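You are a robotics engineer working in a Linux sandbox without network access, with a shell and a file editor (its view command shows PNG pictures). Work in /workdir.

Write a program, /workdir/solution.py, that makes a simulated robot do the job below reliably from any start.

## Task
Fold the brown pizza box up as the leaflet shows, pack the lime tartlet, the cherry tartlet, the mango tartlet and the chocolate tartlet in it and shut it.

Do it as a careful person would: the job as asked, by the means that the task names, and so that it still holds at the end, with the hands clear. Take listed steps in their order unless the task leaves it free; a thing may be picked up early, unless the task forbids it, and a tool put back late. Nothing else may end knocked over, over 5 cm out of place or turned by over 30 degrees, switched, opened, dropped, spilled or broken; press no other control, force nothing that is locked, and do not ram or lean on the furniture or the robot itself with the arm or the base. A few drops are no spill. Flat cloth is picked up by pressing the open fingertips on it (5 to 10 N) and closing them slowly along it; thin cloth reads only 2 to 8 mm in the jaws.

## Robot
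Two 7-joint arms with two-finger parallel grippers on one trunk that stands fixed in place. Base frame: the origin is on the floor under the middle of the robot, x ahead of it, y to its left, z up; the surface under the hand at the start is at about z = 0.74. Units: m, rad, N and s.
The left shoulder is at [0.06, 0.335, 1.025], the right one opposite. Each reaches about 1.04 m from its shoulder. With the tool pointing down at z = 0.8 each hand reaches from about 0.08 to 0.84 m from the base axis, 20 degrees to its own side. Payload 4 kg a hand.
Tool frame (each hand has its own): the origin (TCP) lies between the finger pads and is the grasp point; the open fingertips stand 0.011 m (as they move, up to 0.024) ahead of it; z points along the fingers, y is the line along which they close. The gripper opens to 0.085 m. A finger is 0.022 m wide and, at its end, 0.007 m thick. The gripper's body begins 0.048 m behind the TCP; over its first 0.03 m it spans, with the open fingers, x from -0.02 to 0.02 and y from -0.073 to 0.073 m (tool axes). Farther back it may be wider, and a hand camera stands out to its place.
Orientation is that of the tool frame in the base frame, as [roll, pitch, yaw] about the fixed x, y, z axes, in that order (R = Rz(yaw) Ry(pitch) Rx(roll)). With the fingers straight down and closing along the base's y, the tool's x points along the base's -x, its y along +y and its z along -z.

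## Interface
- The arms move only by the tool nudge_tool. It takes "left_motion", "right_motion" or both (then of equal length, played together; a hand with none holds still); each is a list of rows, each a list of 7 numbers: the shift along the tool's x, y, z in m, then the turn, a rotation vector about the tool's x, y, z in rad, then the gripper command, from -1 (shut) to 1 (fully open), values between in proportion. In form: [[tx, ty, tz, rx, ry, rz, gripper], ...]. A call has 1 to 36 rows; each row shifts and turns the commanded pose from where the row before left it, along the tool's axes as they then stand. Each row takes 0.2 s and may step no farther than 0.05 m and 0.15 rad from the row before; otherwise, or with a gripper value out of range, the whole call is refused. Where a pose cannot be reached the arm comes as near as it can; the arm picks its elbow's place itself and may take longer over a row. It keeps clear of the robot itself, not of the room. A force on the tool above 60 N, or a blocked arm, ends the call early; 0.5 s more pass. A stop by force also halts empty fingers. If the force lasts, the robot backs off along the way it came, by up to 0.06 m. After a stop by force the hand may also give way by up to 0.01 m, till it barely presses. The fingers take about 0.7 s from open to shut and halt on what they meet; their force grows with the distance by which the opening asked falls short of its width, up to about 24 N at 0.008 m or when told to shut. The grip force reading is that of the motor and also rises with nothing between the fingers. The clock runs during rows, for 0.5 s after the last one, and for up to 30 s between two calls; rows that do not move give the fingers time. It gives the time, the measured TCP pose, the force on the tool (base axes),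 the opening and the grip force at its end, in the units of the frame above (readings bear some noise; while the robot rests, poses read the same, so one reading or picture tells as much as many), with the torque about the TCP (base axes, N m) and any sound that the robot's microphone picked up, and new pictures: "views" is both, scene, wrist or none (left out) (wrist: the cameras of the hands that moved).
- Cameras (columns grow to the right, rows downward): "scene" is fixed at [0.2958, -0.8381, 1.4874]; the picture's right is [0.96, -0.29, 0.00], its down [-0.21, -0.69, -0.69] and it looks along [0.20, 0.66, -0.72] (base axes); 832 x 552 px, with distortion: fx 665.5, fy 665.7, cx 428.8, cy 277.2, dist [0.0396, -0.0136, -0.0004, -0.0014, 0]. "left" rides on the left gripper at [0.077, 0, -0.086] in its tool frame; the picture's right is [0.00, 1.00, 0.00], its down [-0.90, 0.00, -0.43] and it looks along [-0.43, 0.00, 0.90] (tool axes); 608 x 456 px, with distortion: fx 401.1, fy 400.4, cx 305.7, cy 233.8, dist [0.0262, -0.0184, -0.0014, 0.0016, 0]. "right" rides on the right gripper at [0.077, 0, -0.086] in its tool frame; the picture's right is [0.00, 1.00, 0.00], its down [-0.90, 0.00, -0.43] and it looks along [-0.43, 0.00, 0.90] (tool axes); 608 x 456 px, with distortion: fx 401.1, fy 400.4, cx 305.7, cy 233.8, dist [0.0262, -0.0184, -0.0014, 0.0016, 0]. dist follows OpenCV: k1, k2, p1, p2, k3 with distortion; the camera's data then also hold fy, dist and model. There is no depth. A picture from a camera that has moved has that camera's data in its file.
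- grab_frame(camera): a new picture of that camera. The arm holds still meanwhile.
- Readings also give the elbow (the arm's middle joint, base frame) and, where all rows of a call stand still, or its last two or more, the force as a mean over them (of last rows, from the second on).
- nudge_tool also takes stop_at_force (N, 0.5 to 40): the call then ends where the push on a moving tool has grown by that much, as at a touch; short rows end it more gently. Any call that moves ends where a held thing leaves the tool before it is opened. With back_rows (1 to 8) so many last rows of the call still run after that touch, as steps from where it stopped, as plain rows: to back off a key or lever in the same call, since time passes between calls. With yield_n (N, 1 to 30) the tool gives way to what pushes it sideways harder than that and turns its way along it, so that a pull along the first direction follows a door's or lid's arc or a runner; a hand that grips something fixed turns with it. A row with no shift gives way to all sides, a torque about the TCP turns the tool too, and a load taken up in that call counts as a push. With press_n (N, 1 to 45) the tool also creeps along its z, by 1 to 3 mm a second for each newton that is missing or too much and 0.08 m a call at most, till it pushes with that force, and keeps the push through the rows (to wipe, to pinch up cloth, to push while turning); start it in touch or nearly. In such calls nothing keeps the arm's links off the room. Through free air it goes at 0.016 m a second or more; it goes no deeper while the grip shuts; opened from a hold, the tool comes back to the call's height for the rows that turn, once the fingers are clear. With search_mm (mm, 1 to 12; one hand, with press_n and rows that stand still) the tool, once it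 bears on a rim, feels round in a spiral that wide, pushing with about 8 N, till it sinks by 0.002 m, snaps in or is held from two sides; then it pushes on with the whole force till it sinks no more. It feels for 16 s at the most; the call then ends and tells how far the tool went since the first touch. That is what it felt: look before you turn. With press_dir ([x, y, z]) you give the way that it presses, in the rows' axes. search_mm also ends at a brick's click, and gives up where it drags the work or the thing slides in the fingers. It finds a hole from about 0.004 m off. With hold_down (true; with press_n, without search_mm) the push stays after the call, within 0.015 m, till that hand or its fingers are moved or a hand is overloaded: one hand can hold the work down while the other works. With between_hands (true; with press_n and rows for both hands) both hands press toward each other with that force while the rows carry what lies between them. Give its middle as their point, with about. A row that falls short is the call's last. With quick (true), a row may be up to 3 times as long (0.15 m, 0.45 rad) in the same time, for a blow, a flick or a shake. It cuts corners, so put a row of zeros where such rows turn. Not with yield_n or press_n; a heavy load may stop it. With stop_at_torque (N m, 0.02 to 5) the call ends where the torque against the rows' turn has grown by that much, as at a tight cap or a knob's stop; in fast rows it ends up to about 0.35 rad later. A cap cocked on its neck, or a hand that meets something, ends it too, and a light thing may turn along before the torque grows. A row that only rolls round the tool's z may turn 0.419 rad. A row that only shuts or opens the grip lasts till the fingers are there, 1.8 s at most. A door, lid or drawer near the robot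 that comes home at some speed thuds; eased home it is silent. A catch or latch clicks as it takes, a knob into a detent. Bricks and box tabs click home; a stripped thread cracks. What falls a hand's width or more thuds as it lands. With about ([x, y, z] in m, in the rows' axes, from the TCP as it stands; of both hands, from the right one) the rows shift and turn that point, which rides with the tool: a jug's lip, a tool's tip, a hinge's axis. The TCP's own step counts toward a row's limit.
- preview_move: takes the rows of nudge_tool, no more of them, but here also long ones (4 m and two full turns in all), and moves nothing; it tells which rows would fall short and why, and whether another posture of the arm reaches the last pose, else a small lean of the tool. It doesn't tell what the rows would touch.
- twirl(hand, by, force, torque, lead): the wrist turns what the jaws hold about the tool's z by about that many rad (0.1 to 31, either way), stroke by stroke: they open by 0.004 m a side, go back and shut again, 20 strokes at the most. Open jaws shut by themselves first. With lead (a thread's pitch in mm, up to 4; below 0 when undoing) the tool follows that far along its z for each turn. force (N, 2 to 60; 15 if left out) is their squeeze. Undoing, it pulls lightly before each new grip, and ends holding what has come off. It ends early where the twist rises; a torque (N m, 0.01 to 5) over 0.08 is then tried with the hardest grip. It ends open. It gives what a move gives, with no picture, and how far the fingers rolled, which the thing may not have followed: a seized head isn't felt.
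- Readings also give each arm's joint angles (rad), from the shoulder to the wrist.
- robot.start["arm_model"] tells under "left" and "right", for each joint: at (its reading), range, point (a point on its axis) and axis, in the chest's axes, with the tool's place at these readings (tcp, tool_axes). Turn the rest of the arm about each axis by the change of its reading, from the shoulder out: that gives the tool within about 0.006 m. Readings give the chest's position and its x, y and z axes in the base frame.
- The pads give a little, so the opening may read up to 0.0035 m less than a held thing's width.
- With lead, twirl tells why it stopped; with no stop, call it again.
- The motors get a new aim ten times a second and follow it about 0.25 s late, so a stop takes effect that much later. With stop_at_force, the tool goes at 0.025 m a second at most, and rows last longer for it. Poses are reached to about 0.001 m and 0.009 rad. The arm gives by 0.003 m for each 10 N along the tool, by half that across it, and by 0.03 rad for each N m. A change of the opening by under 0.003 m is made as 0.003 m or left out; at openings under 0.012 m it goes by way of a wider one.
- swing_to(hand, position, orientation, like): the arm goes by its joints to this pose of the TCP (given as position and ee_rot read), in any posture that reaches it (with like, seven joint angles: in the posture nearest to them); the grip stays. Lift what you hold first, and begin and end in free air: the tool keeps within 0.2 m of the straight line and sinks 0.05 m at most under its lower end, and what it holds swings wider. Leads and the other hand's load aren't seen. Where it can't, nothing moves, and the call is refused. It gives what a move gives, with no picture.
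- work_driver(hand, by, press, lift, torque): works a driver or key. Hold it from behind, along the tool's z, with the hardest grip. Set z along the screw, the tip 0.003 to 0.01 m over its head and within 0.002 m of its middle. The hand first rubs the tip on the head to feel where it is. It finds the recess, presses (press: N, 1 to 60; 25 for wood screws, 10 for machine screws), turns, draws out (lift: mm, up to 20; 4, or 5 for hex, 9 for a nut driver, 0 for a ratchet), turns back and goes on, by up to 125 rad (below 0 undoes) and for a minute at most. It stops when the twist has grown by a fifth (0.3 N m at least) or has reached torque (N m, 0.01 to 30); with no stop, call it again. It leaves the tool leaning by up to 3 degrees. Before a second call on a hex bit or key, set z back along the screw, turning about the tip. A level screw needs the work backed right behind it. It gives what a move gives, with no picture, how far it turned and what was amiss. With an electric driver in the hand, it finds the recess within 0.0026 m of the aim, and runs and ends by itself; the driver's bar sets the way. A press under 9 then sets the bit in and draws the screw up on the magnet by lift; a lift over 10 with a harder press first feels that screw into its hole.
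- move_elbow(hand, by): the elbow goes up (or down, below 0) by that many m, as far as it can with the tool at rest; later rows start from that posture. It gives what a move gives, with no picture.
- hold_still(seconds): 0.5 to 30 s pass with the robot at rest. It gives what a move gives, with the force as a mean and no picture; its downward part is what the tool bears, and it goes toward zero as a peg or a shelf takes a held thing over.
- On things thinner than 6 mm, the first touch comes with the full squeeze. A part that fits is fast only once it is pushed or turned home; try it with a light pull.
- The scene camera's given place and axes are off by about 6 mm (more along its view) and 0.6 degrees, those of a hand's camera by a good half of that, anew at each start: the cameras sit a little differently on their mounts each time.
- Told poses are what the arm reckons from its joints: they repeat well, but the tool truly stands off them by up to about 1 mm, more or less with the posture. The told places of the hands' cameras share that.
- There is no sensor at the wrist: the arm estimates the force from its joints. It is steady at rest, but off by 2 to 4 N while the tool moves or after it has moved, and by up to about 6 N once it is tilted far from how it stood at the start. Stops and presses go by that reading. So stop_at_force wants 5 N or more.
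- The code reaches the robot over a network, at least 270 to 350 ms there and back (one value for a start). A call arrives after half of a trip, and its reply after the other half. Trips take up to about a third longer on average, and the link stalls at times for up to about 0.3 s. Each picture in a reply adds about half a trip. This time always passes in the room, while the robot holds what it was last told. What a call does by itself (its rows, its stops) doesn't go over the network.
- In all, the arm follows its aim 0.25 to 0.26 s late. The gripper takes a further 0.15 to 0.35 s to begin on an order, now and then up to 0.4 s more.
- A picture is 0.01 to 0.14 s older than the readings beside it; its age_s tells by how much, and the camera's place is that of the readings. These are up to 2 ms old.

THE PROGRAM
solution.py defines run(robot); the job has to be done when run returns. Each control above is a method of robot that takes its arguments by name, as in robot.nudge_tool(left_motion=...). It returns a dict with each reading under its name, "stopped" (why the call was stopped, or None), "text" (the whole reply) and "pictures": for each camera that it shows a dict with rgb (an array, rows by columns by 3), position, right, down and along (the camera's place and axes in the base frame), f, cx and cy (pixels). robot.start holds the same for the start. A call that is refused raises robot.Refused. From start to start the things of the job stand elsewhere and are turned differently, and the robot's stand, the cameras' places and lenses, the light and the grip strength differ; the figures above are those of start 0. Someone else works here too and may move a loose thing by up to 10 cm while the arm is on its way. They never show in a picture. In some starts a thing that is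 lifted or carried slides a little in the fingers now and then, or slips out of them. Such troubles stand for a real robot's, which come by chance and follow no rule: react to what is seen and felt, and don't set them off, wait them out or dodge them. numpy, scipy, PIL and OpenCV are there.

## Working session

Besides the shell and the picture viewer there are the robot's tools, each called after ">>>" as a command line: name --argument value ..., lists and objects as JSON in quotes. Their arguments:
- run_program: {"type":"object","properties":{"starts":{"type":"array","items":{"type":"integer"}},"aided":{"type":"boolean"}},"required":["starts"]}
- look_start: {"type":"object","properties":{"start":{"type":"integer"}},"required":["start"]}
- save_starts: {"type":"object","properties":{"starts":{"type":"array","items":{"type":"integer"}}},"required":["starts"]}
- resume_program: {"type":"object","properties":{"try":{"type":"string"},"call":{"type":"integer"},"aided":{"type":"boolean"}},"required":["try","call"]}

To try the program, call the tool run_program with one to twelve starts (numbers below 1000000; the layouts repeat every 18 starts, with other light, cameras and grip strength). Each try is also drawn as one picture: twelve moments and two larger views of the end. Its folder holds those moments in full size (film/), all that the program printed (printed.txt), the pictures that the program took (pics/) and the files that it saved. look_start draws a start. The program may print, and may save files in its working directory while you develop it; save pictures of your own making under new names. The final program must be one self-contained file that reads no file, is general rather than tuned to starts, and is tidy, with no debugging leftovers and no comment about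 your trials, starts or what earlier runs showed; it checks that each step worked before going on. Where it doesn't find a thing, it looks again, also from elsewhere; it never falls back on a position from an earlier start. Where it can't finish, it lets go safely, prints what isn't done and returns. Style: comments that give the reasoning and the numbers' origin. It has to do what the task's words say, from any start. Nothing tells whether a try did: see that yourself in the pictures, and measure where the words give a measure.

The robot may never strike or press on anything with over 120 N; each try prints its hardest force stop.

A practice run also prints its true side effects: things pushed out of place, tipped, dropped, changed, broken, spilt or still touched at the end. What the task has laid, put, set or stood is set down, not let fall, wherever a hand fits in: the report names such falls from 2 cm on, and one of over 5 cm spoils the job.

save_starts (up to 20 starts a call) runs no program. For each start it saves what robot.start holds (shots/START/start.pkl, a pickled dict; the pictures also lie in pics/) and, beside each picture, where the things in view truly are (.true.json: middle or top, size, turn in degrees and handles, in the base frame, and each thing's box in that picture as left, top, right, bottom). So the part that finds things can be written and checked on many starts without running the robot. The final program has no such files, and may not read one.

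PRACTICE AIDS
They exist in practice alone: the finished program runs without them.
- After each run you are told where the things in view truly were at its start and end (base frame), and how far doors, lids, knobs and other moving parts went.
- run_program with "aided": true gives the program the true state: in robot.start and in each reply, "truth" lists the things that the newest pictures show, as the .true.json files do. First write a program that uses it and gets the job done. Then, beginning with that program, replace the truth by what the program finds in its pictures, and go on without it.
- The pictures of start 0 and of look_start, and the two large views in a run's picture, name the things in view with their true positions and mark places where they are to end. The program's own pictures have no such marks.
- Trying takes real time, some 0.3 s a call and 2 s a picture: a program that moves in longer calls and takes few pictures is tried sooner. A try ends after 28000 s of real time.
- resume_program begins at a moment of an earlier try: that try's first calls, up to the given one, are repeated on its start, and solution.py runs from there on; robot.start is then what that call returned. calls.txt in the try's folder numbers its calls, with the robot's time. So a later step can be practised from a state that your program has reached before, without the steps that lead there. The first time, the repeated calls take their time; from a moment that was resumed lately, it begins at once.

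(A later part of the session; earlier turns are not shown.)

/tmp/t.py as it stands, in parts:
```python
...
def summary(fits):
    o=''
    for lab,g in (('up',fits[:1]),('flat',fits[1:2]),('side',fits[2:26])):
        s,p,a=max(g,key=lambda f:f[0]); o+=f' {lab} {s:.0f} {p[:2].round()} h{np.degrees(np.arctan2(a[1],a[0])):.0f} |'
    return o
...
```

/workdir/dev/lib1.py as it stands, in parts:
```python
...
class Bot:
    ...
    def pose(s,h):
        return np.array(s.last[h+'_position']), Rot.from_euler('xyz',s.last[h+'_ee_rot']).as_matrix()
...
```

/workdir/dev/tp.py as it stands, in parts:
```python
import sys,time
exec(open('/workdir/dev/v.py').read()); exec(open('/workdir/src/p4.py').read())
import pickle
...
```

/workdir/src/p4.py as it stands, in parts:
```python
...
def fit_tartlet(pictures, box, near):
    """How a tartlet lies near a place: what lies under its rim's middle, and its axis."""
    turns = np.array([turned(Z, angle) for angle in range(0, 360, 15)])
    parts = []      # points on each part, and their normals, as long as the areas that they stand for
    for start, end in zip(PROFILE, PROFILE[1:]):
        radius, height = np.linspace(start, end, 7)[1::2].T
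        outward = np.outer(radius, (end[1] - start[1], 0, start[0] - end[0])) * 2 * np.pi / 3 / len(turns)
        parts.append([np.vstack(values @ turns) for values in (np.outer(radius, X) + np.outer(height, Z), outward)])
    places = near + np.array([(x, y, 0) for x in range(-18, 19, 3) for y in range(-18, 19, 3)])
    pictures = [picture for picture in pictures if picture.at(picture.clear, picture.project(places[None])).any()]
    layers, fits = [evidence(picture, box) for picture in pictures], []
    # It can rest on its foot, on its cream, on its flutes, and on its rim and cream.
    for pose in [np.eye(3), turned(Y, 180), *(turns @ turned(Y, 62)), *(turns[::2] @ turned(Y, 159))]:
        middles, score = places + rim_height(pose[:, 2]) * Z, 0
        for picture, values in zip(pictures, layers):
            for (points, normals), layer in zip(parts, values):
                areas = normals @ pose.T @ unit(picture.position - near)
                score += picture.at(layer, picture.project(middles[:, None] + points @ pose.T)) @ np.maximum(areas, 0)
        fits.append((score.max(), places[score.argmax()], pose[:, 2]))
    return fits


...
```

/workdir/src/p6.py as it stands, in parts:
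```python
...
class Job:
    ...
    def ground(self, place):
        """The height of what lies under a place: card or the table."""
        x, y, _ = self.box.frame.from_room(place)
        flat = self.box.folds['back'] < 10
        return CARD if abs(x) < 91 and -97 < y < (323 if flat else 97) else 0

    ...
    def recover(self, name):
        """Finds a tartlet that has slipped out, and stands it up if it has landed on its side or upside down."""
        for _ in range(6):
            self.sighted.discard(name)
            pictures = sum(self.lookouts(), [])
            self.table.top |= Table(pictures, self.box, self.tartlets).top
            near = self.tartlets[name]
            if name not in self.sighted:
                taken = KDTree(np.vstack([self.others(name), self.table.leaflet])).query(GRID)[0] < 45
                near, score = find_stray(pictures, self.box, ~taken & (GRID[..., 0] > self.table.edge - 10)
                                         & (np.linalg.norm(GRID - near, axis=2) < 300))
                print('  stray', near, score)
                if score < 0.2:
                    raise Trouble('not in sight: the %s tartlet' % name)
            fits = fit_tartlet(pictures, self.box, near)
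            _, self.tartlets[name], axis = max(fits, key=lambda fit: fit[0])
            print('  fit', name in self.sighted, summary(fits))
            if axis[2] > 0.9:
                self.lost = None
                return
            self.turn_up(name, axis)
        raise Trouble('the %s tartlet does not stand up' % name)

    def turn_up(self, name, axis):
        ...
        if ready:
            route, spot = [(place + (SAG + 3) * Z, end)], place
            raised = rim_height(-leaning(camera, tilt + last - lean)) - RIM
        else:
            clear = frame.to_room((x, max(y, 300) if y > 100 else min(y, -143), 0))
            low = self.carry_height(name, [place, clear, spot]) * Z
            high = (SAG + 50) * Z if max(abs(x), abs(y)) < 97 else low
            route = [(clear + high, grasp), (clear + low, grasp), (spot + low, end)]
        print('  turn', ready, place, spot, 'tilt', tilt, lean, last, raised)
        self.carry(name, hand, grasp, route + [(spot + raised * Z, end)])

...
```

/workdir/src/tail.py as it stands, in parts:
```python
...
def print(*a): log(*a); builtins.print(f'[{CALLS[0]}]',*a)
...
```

>>> run_program --starts '[258,260,263,265]'

```text
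start 258: the program ran to its end; ended at 850 s after 232 calls; force stops 0; side effects: none; picture: runs/110_start258/film.png
truly, at the start (base frame, m): brown pizza box middle [0.609, -0.133, 0.741], turned 5.0 degrees; lime tartlet middle [0.512, 0.276, 0.755], turned 56.0 degrees; brown pizza box inside top [0.609, -0.131, 0.743], turned 5.0 degrees; cherry tartlet middle [0.546, -0.415, 0.755], turned -139.0 degrees; mango tartlet middle [0.709, 0.263, 0.755], turned 47.0 degrees; chocolate tartlet middle [0.675, -0.465, 0.755], turned -177.0 degrees; brown pizza box lid flap middle [0.578, 0.205, 0.741], turned to 0.0 degrees (shut 90.0, open 0.0); brown pizza box left lid wing middle [0.484, 0.091, 0.741], turned to 0.0 degrees (shut 90.0, open 0.0); brown pizza box lid middle [0.588, 0.097, 0.741], turned to 0.0 degrees (shut 90.0, open 0.0); brown pizza box right lid wing middle [0.691, 0.11, 0.741], turned to 0.0 degrees (shut 90.0, open 0.0); brown pizza box left back ear middle [0.486, -0.026, 0.741], turned to 0.0 degrees (shut 90.0, open 0.0); brown pizza box back wall middle [0.598, -0.015, 0.741], turned to -0.0 degrees (shut 90.0, open 0.0); brown pizza box left front ear middle [0.508, -0.263, 0.741], turned to 0.0 degrees (shut 90.0, open 0.0); brown pizza box left side middle [0.497, -0.144, 0.741], turned to 0.0 degrees (shut 90.0, open 0.0); brown pizza box front wall middle [0.62, -0.251, 0.741], turned to -0.0 degrees (shut 90.0, open 0.0); brown pizza box wall top middle [0.623, -0.276, 0.741], turned to 0.0 degrees (shut 90.0, open 0.0)
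truly, at the end (base frame, m): brown pizza box middle [0.57, -0.104, 0.741], turned 0.0 degrees; lime tartlet middle [0.605, -0.063, 0.758], turned 57.0 degrees; brown pizza box inside top [0.57, -0.102, 0.743], turned 0.0 degrees; cherry tartlet middle [0.606, -0.137, 0.758], turned -139.0 degrees; mango tartlet middle [0.534, -0.063, 0.758], turned 48.0 degrees; chocolate tartlet middle [0.535, -0.137, 0.758], turned 42.0 degrees; brown pizza box lid flap middle [0.57, 0.107, 0.942], turned to 67.5 degrees (shut 90.0, open 0.0); brown pizza box wall top middle [0.57, -0.198, 0.784], turned to 91.5 degrees (shut 90.0, open 0.0); brown pizza box lid middle [0.57, 0.07, 0.85], turned to 15.5 degrees (shut 90.0, open 0.0); brown pizza box front wall middle [0.57, -0.201, 0.763], turned to 89.3 degrees (shut 90.0, open 0.0); brown pizza box left lid wing middle [0.484, 0.057, 0.861], turned to 95.3 degrees (shut 90.0, open 0.0); brown pizza box right lid wing middle [0.655, 0.058, 0.861], turned to 95.3 degrees (shut 90.0, open 0.0); brown pizza box inner wall middle [0.57, -0.194, 0.763], turned to 87.5 degrees (shut 90.0, open 0.0); brown pizza box left side middle [0.478, -0.104, 0.763], turned to 89.6 degrees (shut 90.0, open 0.0); brown pizza box right side middle [0.662, -0.104, 0.763], turned to 89.7 degrees (shut 90.0, open 0.0); brown pizza box back wall middle [0.57, 0.008, 0.756], turned to 43.8 degrees (shut 90.0, open 0.0)
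truly, parts that move: brown pizza box lid flap turns from 90 (shut) to 0 (open) degrees: 0 at the start, 0 to 114.7 on the way, 67.5 at the end; brown pizza box left lid wing turns from 90 (shut) to 0 (open) degrees: 0 at the start, 0 to 159.4 on the way, 95.3 at the end; brown pizza box lid turns from 90 (shut) to 0 (open) degrees: 0 at the start, -1 to 34.2 on the way, 15.5 at the end; brown pizza box right lid wing turns from 90 (shut) to 0 (open) degrees: 0 at the start, 0 to 159.8 on the way, 95.3 at the end; brown pizza box left back ear turns from 90 (shut) to 0 (open) degrees: 0 at the start, -27.9 to 146.6 on the way, 85.7 at the end; brown pizza box back wall turns from 90 (shut) to 0 (open) degrees: -0 at the start, -0.1 to 90.6 on the way, 43.8 at the end; brown pizza box left front ear turns from 90 (shut) to 0 (open) degrees: 0 at the start, -27.9 to 148.4 on the way, 89.5 at the end; brown pizza box left side turns from 90 (shut) to 0 (open) degrees: 0 at the start, 0 to 146.4 on the way, 89.6 at the end
[178] IN BOX lime  up 323 [607. -62.] h0 | flat -1767 [607. -44.] h0 | side 120 [604. -62.] h-135 | tilt -1451 [601. -47.] h-150 |
[189] setup trouble the chocolate tartlet slipped out
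[189]   trouble: staged
[196]   fit True  up 3880 [ 479. -521.] h0 | flat -746 [ 479. -521.] h0 | side 2884 [ 482. -512.] h75 | tilt -372 [ 479. -518.] h90 |
[232] packed lime[34.4 42. ] cherry[ 35.5 -31.7] chocolate[-35.2 -31.9] mango[-37.4  41. ]

start 260: the program ran to its end; ended at 847 s after 228 calls; force stops 0; side effects: none; picture: runs/110_start260/film.png
truly, at the start (base frame, m): brown pizza box middle [0.541, -0.139, 0.741], turned -26.0 degrees; lime tartlet middle [0.447, 0.292, 0.755], turned 148.0 degrees; brown pizza box inside top [0.542, -0.138, 0.743], turned -26.0 degrees; cherry tartlet middle [0.506, -0.447, 0.755], turned 179.0 degrees; mango tartlet middle [0.59, 0.35, 0.755], turned -135.0 degrees; chocolate tartlet middle [0.609, -0.472, 0.755], turned 6.0 degrees; brown pizza box left lid wing middle [0.55, 0.117, 0.741], turned to 0.0 degrees (shut 90.0, open 0.0); brown pizza box left back ear middle [0.491, 0.016, 0.741], turned to 0.0 degrees (shut 90.0, open 0.0); brown pizza box lid middle [0.642, 0.069, 0.741], turned to 0.0 degrees (shut 90.0, open 0.0); brown pizza box back wall middle [0.593, -0.033, 0.741], turned to -0.0 degrees (shut 90.0, open 0.0); brown pizza box lid flap middle [0.689, 0.167, 0.741], turned to 0.0 degrees (shut 90.0, open 0.0); brown pizza box inner wall middle [0.468, -0.29, 0.741], turned to 0.0 degrees (shut 90.0, open 0.0); brown pizza box wall top middle [0.479, -0.268, 0.741], turned to 0.0 degrees (shut 90.0, open 0.0); brown pizza box left side middle [0.439, -0.09, 0.741], turned to 0.0 degrees (shut 90.0, open 0.0); brown pizza box front wall middle [0.49, -0.246, 0.741], turned to -0.0 degrees (shut 90.0, open 0.0); brown pizza box right lid wing middle [0.736, 0.026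, 0.741], turned to 0.0 degrees (shut 90.0, open 0.0)
truly, at the end (base frame, m): brown pizza box middle [0.539, -0.105, 0.741], turned -1.0 degrees; lime tartlet middle [0.574, -0.067, 0.758], turned 147.0 degrees; brown pizza box inside top [0.539, -0.104, 0.743], turned -1.0 degrees; cherry tartlet middle [0.502, -0.066, 0.758], turned 179.0 degrees; mango tartlet middle [0.562, -0.142, 0.758], turned -135.0 degrees; chocolate tartlet middle [0.501, -0.139, 0.758], turned -64.0 degrees; brown pizza box lid flap middle [0.541, 0.107, 0.942], turned to 66.4 degrees (shut 90.0, open 0.0); brown pizza box wall top middle [0.538, -0.199, 0.784], turned to 90.8 degrees (shut 90.0, open 0.0); brown pizza box lid middle [0.54, 0.07, 0.85], turned to 15.2 degrees (shut 90.0, open 0.0); brown pizza box right lid wing middle [0.626, 0.056, 0.861], turned to 94.5 degrees (shut 90.0, open 0.0); brown pizza box left lid wing middle [0.455, 0.058, 0.861], turned to 94.4 degrees (shut 90.0, open 0.0); brown pizza box front wall middle [0.538, -0.202, 0.763], turned to 89.3 degrees (shut 90.0, open 0.0); brown pizza box inner wall middle [0.538, -0.195, 0.763], turned to 88.2 degrees (shut 90.0, open 0.0); brown pizza box right side middle [0.63, -0.106, 0.763], turned to 89.8 degrees (shut 90.0, open 0.0); brown pizza box left side middle [0.447, -0.104, 0.763], turned to 89.7 degrees (shut 90.0, open 0.0); brown pizza box back wall middle [0.54, 0.007, 0.756], turned to 43.8 degrees (shut 90.0, open 0.0)
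truly, parts that move: brown pizza box left lid wing turns from 90 (shut) to 0 (open) degrees: 0 at the start, 0 to 158.1 on the way, 94.4 at the end; brown pizza box left back ear turns from 90 (shut) to 0 (open) degrees: 0 at the start, -27.9 to 147.4 on the way, 85.8 at the end; brown pizza box lid turns from 90 (shut) to 0 (open) degrees: 0 at the start, -1.3 to 33.9 on the way, 15.2 at the end; brown pizza box back wall turns from 90 (shut) to 0 (open) degrees: -0 at the start, -0.1 to 90.4 on the way, 43.8 at the end; brown pizza box lid flap turns from 90 (shut) to 0 (open) degrees: 0 at the start, 0 to 112.7 on the way, 66.4 at the end; brown pizza box inner wall turns from 90 (shut) to 0 (open) degrees: 0 at the start, 0 to 105.6 on the way, 88.2 at the end; brown pizza box wall top turns from 90 (shut) to 0 (open) degrees: 0 at the start, 0 to 97.7 on the way, 90.8 at the end; brown pizza box left side turns from 90 (shut) to 0 (open) degrees: 0 at the start, 0 to 146.4 on the way, 89.7 at the end
[163] IN BOX lime  up 337 [576. -68.] h0 | flat -1811 [576. -53.] h0 | side 172 [576. -68.] h-120 | tilt -1391 [573. -53.] h-120 |
[180] lean 64.9752113845699
[183] TIPPED chocolate [ 539.9 -166.6    0. ]
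[183]   trouble: staged
[190]   fit True  up 783 [ 538. -138.] h0 | flat -2094 [ 538. -141.] h0 | side -34 [ 538. -141.] h105 | tilt -1685 [ 535. -132.] h120 |
[228] packed lime[34.8 39.2] mango[ 22.9 -35.2] cherry[-37.   39.5] chocolate[-38.2 -32.9]

start 263: the program ran to its end; ended at 851 s after 228 calls; force stops 0; side effects: tartlet was dropped, not set down; lime tartlet was let fall 5 cm into its place; picture: runs/110_start263/film.png
truly, at the start (base frame, m): brown pizza box middle [0.594, 0.064, 0.741], turned 168.0 degrees; lime tartlet middle [0.614, 0.391, 0.755], turned 145.0 degrees; brown pizza box inside top [0.594, 0.062, 0.743], turned 168.0 degrees; cherry tartlet middle [0.48, -0.336, 0.755], turned 38.0 degrees; mango tartlet middle [0.799, 0.408, 0.755], turned -168.0 degrees; chocolate tartlet middle [0.679, -0.344, 0.755], turned -90.0 degrees; brown pizza box lid middle [0.546, -0.162, 0.741], turned to 0.0 degrees (shut 90.0, open 0.0); brown pizza box lid flap middle [0.524, -0.269, 0.741], turned to 0.0 degrees (shut 90.0, open 0.0); brown pizza box right lid wing middle [0.444, -0.144, 0.741], turned to 0.0 degrees (shut 90.0, open 0.0); brown pizza box left lid wing middle [0.647, -0.187, 0.741], turned to 0.0 degrees (shut 90.0, open 0.0); brown pizza box back wall middle [0.57, -0.052, 0.741], turned to -0.0 degrees (shut 90.0, open 0.0); brown pizza box right back ear middle [0.459, -0.028, 0.741], turned to 0.0 degrees (shut 90.0, open 0.0); brown pizza box left back ear middle [0.68, -0.075, 0.741], turned to 0.0 degrees (shut 90.0, open 0.0); brown pizza box right front ear middle [0.509, 0.205, 0.741], turned to -0.0 degrees (shut 90.0, open 0.0); brown pizza box inner wall middle [0.629, 0.228, 0.741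], turned to 0.0 degrees (shut 90.0, open 0.0); brown pizza box wall top middle [0.624, 0.204, 0.741], turned to 0.0 degrees (shut 90.0, open 0.0)
truly, at the end (base frame, m): brown pizza box middle [0.549, 0.074, 0.741], turned 179.0 degrees; lime tartlet middle [0.513, 0.108, 0.758], turned -138.0 degrees; brown pizza box inside top [0.549, 0.073, 0.743], turned 179.0 degrees; cherry tartlet middle [0.586, 0.033, 0.758], turned 38.0 degrees; mango tartlet middle [0.585, 0.108, 0.758], turned -168.0 degrees; chocolate tartlet middle [0.511, 0.034, 0.758], turned -89.0 degrees; brown pizza box lid flap middle [0.547, -0.137, 0.942], turned to 67.5 degrees (shut 90.0, open 0.0); brown pizza box wall top middle [0.55, 0.168, 0.784], turned to 90.9 degrees (shut 90.0, open 0.0); brown pizza box lid middle [0.547, -0.1, 0.85], turned to 15.4 degrees (shut 90.0, open 0.0); brown pizza box front wall middle [0.55, 0.171, 0.763], turned to 89.3 degrees (shut 90.0, open 0.0); brown pizza box left lid wing middle [0.633, -0.088, 0.861], turned to 94.7 degrees (shut 90.0, open 0.0); brown pizza box inner wall middle [0.55, 0.164, 0.763], turned to 88.2 degrees (shut 90.0, open 0.0); brown pizza box right lid wing middle [0.461, -0.087, 0.861], turned to 93.5 degrees (shut 90.0, open 0.0); brown pizza box right side middle [0.457, 0.075, 0.763], turned to 89.2 degrees (shut 90.0, open 0.0); brown pizza box left side middle [0.641, 0.073, 0.763], turned to 89.4 degrees (shut 90.0, open 0.0); brown pizza box back wall middle [0.548, -0.038, 0.756], turned to 43.8 degrees (shut 90.0, open 0.0)
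truly, parts that move: brown pizza box lid turns from 90 (shut) to 0 (open) degrees: 0 at the start, -1 to 33.8 on the way, 15.4 at the end; brown pizza box lid flap turns from 90 (shut) to 0 (open) degrees: 0 at the start, 0 to 115.4 on the way, 67.5 at the end; brown pizza box right lid wing turns from 90 (shut) to 0 (open) degrees: 0 at the start, 0 to 156.2 on the way, 93.5 at the end; brown pizza box left lid wing turns from 90 (shut) to 0 (open) degrees: 0 at the start, 0 to 158.8 on the way, 94.7 at the end; brown pizza box back wall turns from 90 (shut) to 0 (open) degrees: -0 at the start, -0.2 to 90.7 on the way, 43.8 at the end; brown pizza box right back ear turns from 90 (shut) to 0 (open) degrees: 0 at the start, -27.9 to 143.9 on the way, 85.2 at the end; brown pizza box left back ear turns from 90 (shut) to 0 (open) degrees: 0 at the start, -27.9 to 146.5 on the way, 85.5 at the end; brown pizza box right front ear turns from 90 (shut) to 0 (open) degrees: -0 at the start, -27.9 to 149.3 on the way, 89.5 at the end
[161] IN BOX cherry  up 182 [586.  28.] h0 | flat -795 [583.  22.] h0 | side 146 [586.  34.] h120 | tilt -581 [577.  25.] h150 |
[178] lean 64.86130640360221
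[181] TIPPED lime [549.5 133.7   0. ]
[181]   trouble: staged
[188]   fit True  up 444 [539.  99.] h0 | flat -2462 [539.  96.] h0 | side -112 [539.  99.] h105 | tilt -2073 [533. 114.] h120 |
[228] packed lime[-38.5 -32.4] cherry[37.  42.5] chocolate[-38.   41.6] mango[ 35.5 -32.9]

start 265: the program ran to its end; ended at 854 s after 232 calls; force stops 0; side effects: chocolate tartlet was let fall 5 cm into its place; picture: runs/110_start265/film.png
truly, at the start (base frame, m): brown pizza box middle [0.594, 0.038, 0.741], turned 21.0 degrees; lime tartlet middle [0.524, 0.456, 0.755], turned 36.0 degrees; brown pizza box inside top [0.593, 0.039, 0.743], turned 21.0 degrees; cherry tartlet middle [0.521, -0.352, 0.755], turned 170.0 degrees; mango tartlet middle [0.764, 0.333, 0.755], turned -83.0 degrees; chocolate tartlet middle [0.637, -0.342, 0.755], turned -146.0 degrees; brown pizza box lid middle [0.51, 0.253, 0.741], turned to 0.0 degrees (shut 90.0, open 0.0); brown pizza box left lid wing middle [0.412, 0.218, 0.741], turned to 0.0 degrees (shut 90.0, open 0.0); brown pizza box back wall middle [0.551, 0.148, 0.741], turned to -0.0 degrees (shut 90.0, open 0.0); brown pizza box left front ear middle [0.532, -0.116, 0.741], turned to 0.0 degrees (shut 90.0, open 0.0); brown pizza box left back ear middle [0.446, 0.106, 0.741], turned to 0.0 degrees (shut 90.0, open 0.0); brown pizza box right lid wing middle [0.606, 0.293, 0.741], turned to 0.0 degrees (shut 90.0, open 0.0); brown pizza box lid flap middle [0.471, 0.354, 0.741], turned to 0.0 degrees (shut 90.0, open 0.0); brown pizza box right back ear middle [0.656, 0.188, 0.741], turned to 0.0 degrees (shut 90.0, open 0.0); brown pizza box inner wall middle [0.654, -0.119, 0.741], turned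 to 0.0 degrees (shut 90.0, open 0.0); brown pizza box wall top middle [0.646, -0.096, 0.741], turned to 0.0 degrees (shut 90.0, open 0.0)
truly, at the end (base frame, m): brown pizza box middle [0.549, -0.079, 0.741], turned 1.0 degrees; lime tartlet middle [0.587, -0.041, 0.758], turned 35.0 degrees; brown pizza box inside top [0.549, -0.077, 0.743], turned 1.0 degrees; cherry tartlet middle [0.512, -0.041, 0.758], turned 169.0 degrees; mango tartlet middle [0.587, -0.114, 0.758], turned -87.0 degrees; chocolate tartlet middle [0.51, -0.114, 0.758], turned 139.0 degrees; brown pizza box lid flap middle [0.545, 0.133, 0.942], turned to 67.7 degrees (shut 90.0, open 0.0); brown pizza box wall top middle [0.55, -0.172, 0.784], turned to 90.9 degrees (shut 90.0, open 0.0); brown pizza box lid middle [0.546, 0.096, 0.85], turned to 15.2 degrees (shut 90.0, open 0.0); brown pizza box front wall middle [0.55, -0.176, 0.763], turned to 89.3 degrees (shut 90.0, open 0.0); brown pizza box left lid wing middle [0.46, 0.082, 0.861], turned to 94.5 degrees (shut 90.0, open 0.0); brown pizza box right lid wing middle [0.632, 0.085, 0.861], turned to 94.0 degrees (shut 90.0, open 0.0); brown pizza box inner wall middle [0.55, -0.169, 0.763], turned to 88.2 degrees (shut 90.0, open 0.0); brown pizza box left side middle [0.457, -0.08, 0.763], turned to 89.7 degrees (shut 90.0, open 0.0); brown pizza box right side middle [0.64, -0.078, 0.763], turned to 89.5 degrees (shut 90.0, open 0.0); brown pizza box back wall middle [0.547, 0.033, 0.756], turned to 43.8 degrees (shut 90.0, open 0.0)
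truly, parts that move: brown pizza box lid turns from 90 (shut) to 0 (open) degrees: 0 at the start, -1.2 to 33.7 on the way, 15.2 at the end; brown pizza box left lid wing turns from 90 (shut) to 0 (open) degrees: 0 at the start, 0 to 158.2 on the way, 94.5 at the end; brown pizza box back wall turns from 90 (shut) to 0 (open) degrees: -0 at the start, -0.1 to 90.7 on the way, 43.8 at the end; brown pizza box left front ear turns from 90 (shut) to 0 (open) degrees: 0 at the start, -27.3 to 147.7 on the way, 89.5 at the end; brown pizza box left back ear turns from 90 (shut) to 0 (open) degrees: 0 at the start, -27.3 to 148.5 on the way, 85.9 at the end; brown pizza box right lid wing turns from 90 (shut) to 0 (open) degrees: 0 at the start, 0 to 157.3 on the way, 94 at the end; brown pizza box lid flap turns from 90 (shut) to 0 (open) degrees: 0 at the start, 0 to 115.2 on the way, 67.7 at the end; brown pizza box right back ear turns from 90 (shut) to 0 (open) degrees: 0 at the start, -27.9 to 146.5 on the way, 85.6 at the end
[162] IN BOX lime  up 350 [586. -38.] h0 | flat -704 [586. -26.] h0 | side 242 [586. -44.] h-90 | tilt -478 [583. -29.] h-120 |
[179] lean 65.08817725887211
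[182] TIPPED chocolate [ 548.6 -140.2    0. ]
[182]   trouble: staged
[189]   fit True  up 806 [ 536. -108.] h0 | flat -2142 [ 539. -117.] h0 | side -40 [ 536. -108.] h-120 | tilt -1723 [ 539. -123.] h-90 |
[205]   trouble: the mango tartlet was not where it had been
[232] packed lime[38.7 38.1] cherry[-36.7  38.8] mango[ 37.9 -35.2] chocolate[-39.4 -33.7]
```

```bash
cd /workdir && python3 - <<'E'
s=open('src/p4.py').read()
s=s.replace('''        fits.append((score.max(), places[score.argmax()], pose[:, 2]))
    return fits
''','''        fits.append((score.max(), places[score.argmax()], pose[:, 2]))
    return max(fits, key=lambda fit: fit[0])[1:]
''')
open('src/p4.py','w').write(s)
s=open('src/p6.py').read()
s=s.replace("                print('  stray', near, score)\n","")
s=s.replace('''            fits = fit_tartlet(pictures, self.box, near)
            _, self.tartlets[name], axis = max(fits, key=lambda fit: fit[0])
            print('  fit', name in self.sighted, summary(fits))
            if axis[2] > 0.9:
''','''            self.tartlets[name], axis = fit_tartlet(pictures, self.box, near)
            # On card a tartlet's outline hardly shows, and there it is enough that its filling is in sight.
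            if axis[2] > 0.9 or (name in self.sighted and self.ground(near)):
''')
s=s.replace("        print('  turn', ready, place, spot, 'tilt', tilt, lean, last, raised)\n","")
open('src/p6.py','w').write(s)
E
grep -n "print(" src/p?.py
```

```text
src/p6.py:837:                print('  trouble:', trouble)
src/p6.py:849:            print('Not done: ' + '; '.join(step[0] for step in steps[index:]) + '.')
src/p6.py:851:    print('Done: the box is folded, packed and shut.')
```

```bash
cd /workdir
sed -n 414,600p src/p6.py
```

```text
    def place_blank(self):
        """Both arms must reach all edges, and a finger needs 30 mm between the far edge and the leaflet."""
        leaflet, edge = self.table.leaflet, self.table.edge
        beside = np.abs(leaflet[:, 1] * self.box.frame.hand - 10) < 260
        highest = min(562, leaflet[beside, 0].min(initial=1000) - 182)
        lowest = max(edge + 150, min(490, highest - 20))
        if lowest > highest - 10:
            # The table's edge must not lie where a finger feels for the card: let the near edges overhang instead.
            lowest, highest = edge + 101, edge + 113
        self.slide_blank(lowest, highest)
        self.make_room([self.box.frame], 4)

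    # ------------------------------------------------------------------ folding

    def approach(self, paths):
        """Brings both hands in above the box, each from its own end, so that they don't meet on the way."""
        apart = max(0, 230 - (paths[self.rear][0].tip[1] - paths[self.front][0].tip[1])) / 2
        first = {}
        for hand, end in ((self.front, -1), (self.rear, 1)):
            way = paths[hand][0]
            tip = way.tip + vec(0, end * apart, max(20, self.headroom() - way.tip[2]))
            first[hand] = [Way(self.arms.nearest(hand, tip, way.along), way.along, way.camera, way.gap)]
        self.arms.travel(first)
        self.arms.move(paths)

    def leave(self):
        """Lifts both hands off the box and draws them apart."""
        tips = {hand: self.arms.tip(hand) for hand in HANDS}
        apart = max(0, 230 - (tips[self.rear][1] - tips[self.front][1])) / 2
        paths = {}
        for hand, end in ((self.front, -1), (self.rear, 1)):
            above = self.rise(hand)
            paths[hand] = [Way(tips[hand] + 3 * Z, rows=2), above, Way(above.tip + end * apart * Y)]
        self.arms.move(paths)

    def bite(self, hand, fold, squeeze, rises):
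        """Lifts a panel that lies flat on the table, where no finger gets under it.

        The peg presses against the card's edge and takes it up by friction, first a little and then far
        enough for the crease to keep 12 degrees. Each touch also measures where the edge is.
        """
        arms, out = self.arms, fold.out

        def lifting(angle):
            return (-squeeze * np.interp(angle, [15, 35], [1, 0.8]) * fold.radial(angle)
                    + fold.lift * min(1, 0.13 + 0.095 * angle) * fold.normal(angle))

        for rise in rises:
            # A light push on the table keeps the tip as low as it can be.
            arms.move({hand: [fold.way(0, -4 * Z, 2, off=3), Way(rows=2), fold.way(0, -4 * Z),
                              Way(push=-squeeze * out - 3 * Z, rows=3), Way(rows=2)]})
            miss = (arms.tip(hand) - fold.way(0).tip) @ out
            if abs(miss) > 6 or arms.force(hand) @ out > -0.35 * squeeze:
                raise Trouble('the edge is not where it was seen')
            arms.frame = arms.frame.shifted(miss * out)
            angles = fold.angle_at(np.r_[0, 0, np.arange(1, min(rise, 6)), np.arange(6, rise, 2), rise])
            arms.move({hand: [fold.way(0, -squeeze * out - 3 * Z, 2)] + [fold.way(a, lifting(a)) for a in angles]})
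            if arms.force(hand) @ out > -0.3 * squeeze:
                raise Trouble('the finger slipped off the edge')
            # Card that snaps back loses its set, so it is eased down.
            back = np.linspace(1, 0.35, 5)[1:] * angles[-1]
            arms.move({hand: [fold.way(a, -0.7 * squeeze * fold.radial(a)) for a in back]
                       + [fold.way(back[-1], rows=3, off=4)]})

    def push_up(self, hand, fold, start, top, lean, ears=0.0):
        """Folds a panel that stands `start` degrees off the table on to `top`; returns the force's course."""
        # The tip starts on the table, in case the panel has sprung back farther than expected.
        depth = min(fold.length * sind(start), 12)

        def push(angle):
            lift = fold.lift * min(1, 0.2 + (angle - start) / 25)
            if angle < 40:      # the edge is still carried by friction
                inward = min(2 + 1.85 * fold.lift, 1.1 * fold.lift / sind(angle))
                return -inward * fold.out + Z * (lift - inward * sind(angle)) / cosd(angle)
            if angle < 90:
                return -fold.out * lift / sind(angle)
            return (lift + ears * max(0, angle - 131)) * fold.normal(angle)

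        angles = [*np.arange(start, 45, 3), *np.arange(max(start, 48), top, 6), top, top, top]
        self.arms.move({hand: [fold.way(start, -3 * Z, 2, depth, off=4), Way(rows=2),
                               fold.way(start, push(start) - 3 * Z, 3, depth)]
                        + [fold.way(a, push(a), depth=np.interp(a, [12, 50, 70], [depth, 12, 9]),
                                    lean=np.interp(a, [50, top], [0, lean])) for a in angles]})
        return push

    def start_fold(self, fold, start, pusher, holder, hold, squeeze, rise):
        """Holds the box and gets the peg under the edge of a panel; returns the angle from which to push on."""
        arms = self.arms
        self.make_room([self.box.frame], 0)
        outside = fold.way(0, off=7) if start < 11 else fold.way(start, off=10)
        self.approach({holder: hold[0],
                       pusher: [Way(vec(*outside.tip[:2], 100), -Z, fold.camera, 0), Way(outside.tip + 8 * Z)]})
        if start >= 11:
            arms.move({holder: hold[1]})
            return start
        arms.move({holder: hold[1], pusher: [fold.way(0, -4 * Z, 3, off=5)]})
        self.bite(pusher, fold, squeeze, (3, rise))
        return 12 if fold.length < 50 else 5

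    def crease(self, name, fold, pusher, holder, hold, top, least, ears=0.0):
        """Folds a panel past its place, to `top`, so that it springs back to at least `least`."""
        if self.box.folds[name] >= least:
            return
        arms, lean, top = self.arms, 12, min(top + self.extra[name], 165)
        start = self.start_fold(fold, self.box.folds[name], pusher, holder, hold, 21, 25 if fold.length > 40 else 20)
        aim = top - 3
        push = self.push_up(pusher, fold, start, aim, lean, ears)
        for _ in range(3):
            short = top - fold.angle_under(arms.tip(pusher), lean)
            if short < 1:
                break
            aim += short
            arms.move({pusher: [fold.way(aim, push(top), 2, 9, lean), Way(rows=2)]})
        arms.wait(8)
        arms.move({pusher: [fold.way(a, fold.lift * fold.normal(a) * max(0, (a / top - KEPT) / (1 - KEPT)), 1, 9,
                                     np.interp(a, [50, top], [0, lean])) for a in np.arange(top, KEPT * top - 15, -8)]})
        self.leave()
        # A tray that stands up sinks a little as time goes by, so it is measured too.
        self.look([name, 'floor'] if self.box.folds['floor'] > 10 else [name], [{name: KEPT * top}])
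        if self.box.folds[name] < least:
            if self.box.folds[name] > least - 20:
                self.extra[name] += (least + 3 - self.box.folds[name]) / KEPT
            raise Trouble('the %s stands at %.0f degrees' % (name, self.box.folds[name]))

    def crease_across(self, name, across, y, half_width, length, **angles):
        """A side or a wing. The arm on that end of the box reaches farther, so it takes the far place of the two.

        The other hand holds the card down in line with the push and leans out of the pusher's way.
        """
        own, other = (self.rear, self.front) if y > 100 else (self.front, self.rear)
        pusher, holder = (own, other) if across > 0 else (other, own)
        hold = holding((-40 * across, y), (-0.42 if across > 0 else 0.15) * X, vec(8 * across, 0, -36))
        self.crease(name, Fold((across * half_width, y), across * X, length, -X, 6), pusher, holder, hold, **angles)

    def fold_side(self, across):
        # Sides that lean out leave the front wall without a stop; past 92 degrees their ears catch on the floor.
        self.crease_across(SIDES[across] + ' side', across, 0, 91.4, 43.3, top=145, least=82, ears=0.6)

    def fold_ears(self, end):
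        arms, top = self.arms, 149
        pusher, holder = (self.front, self.rear) if end < 0 else (self.rear, self.front)
        names = {across: '%s %s ear' % (word, 'front' if end < 0 else 'back') for across, word in SIDES.items()}
        hold = holding((0, -125 * end), -0.3 * end * Y, -15 * Z)
        self.approach({holder: hold[0] + hold[1], pusher: [Way(vec(0, 130 * end, 100), -Z, -X, 0)]})
        for across in [across for across, name in names.items() if self.box.folds[name] < 68]:
            start = around_ear(across, end, -42)
            arms.move({pusher: [Way(start.tip + 70 * Z), start]
                       + [around_ear(across, end, a) for a in [*range(-30, top, 10), top]]})
            arms.wait(4)
            # On the way back the peg must not slide outward along the ear: that would drag the side open.
            back = [around_ear(across, end, a) for a in range(top - 10, 104, -10)]
            clear = back[-1].tip + 27 * end * Y
            arms.move({pusher: back + [Way(clear, rows=4), Way(clear + 70 * Z)]})
        self.leave()
        self.look([*names.values(), 'near side', 'far side'], [dict.fromkeys(names.values(), 83)])
        if min(self.box.folds[name] for name in names.values()) < 68:
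            raise Trouble('an ear still stands out')

    def roll(self, holder_push, *ways):
        """Moves the front hand while the rear one goes over to a new force (y, z) that answers its push."""
        rows = sum(way.rows for way in ways)
        self.arms.move({self.front: list(ways), self.rear: [Way(push=vec(0, *holder_push), rows=rows)]})

    def raise_front(self):
        """Raises the front wall and bends its inner wall over until that is level, with the peg on top."""
        # A wall that has sprung back from an earlier try is curled, so it is pushed along the arc of its chord.
        top, curl = np.minimum(np.cumsum([self.box.folds['top'], self.box.folds['inner']]), [42, 102])
        chord = vec(42.9, 6.9, 41.6) @ np.exp(1j * np.radians([0, top, curl]))
        fold, lead = Fold((0, -96.6), -Y, abs(chord), Y, 275 / abs(chord)), np.angle(chord, deg=True)
        hold = holding((0, 80), 0.6 * Y, vec(0, -4, -36))
        start = self.start_fold(fold, min(self.box.folds['front'] + lead, 12), self.front, self.rear, hold, 13, 44)
        self.push_up(self.front, fold, start, 97 + 0.8 * lead, 0)
        # Pushed against its stop, the front wall levers the ears inward, where the inner wall would land on them.
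        # So the fingertip slides onto the free edge, draws the wall back by 6 degrees, and presses straight down.
        first = np.clip(curl + 15, 48, 98)
        self.roll((-3, -38), *[over_front(angle, 36, -11) for angle in (25, 35) if angle > curl + 10],
                  over_front(first - 2, 41, -11, 92), over_front(first, 41.6, 3, 92, (2, -3), 5))
        self.roll((0, -38), over_front(first, 41.6, 3, 86, (-1, -6), 4),
                  *[over_front(angle, 41.6, 3, 86, (-1, -6)) for angle in np.arange(first, 92, 10)])

    def fold_front(self):
        """Rolls the front wall over the ears, without letting go, until its two tabs click into the floor."""
        arms, hand, roll = self.arms, self.front, self.roll
        if arms.clicks >= 2 and self.box.folds['front'] > 80:
            self.box.folds.update(LOCKED)
            return
```

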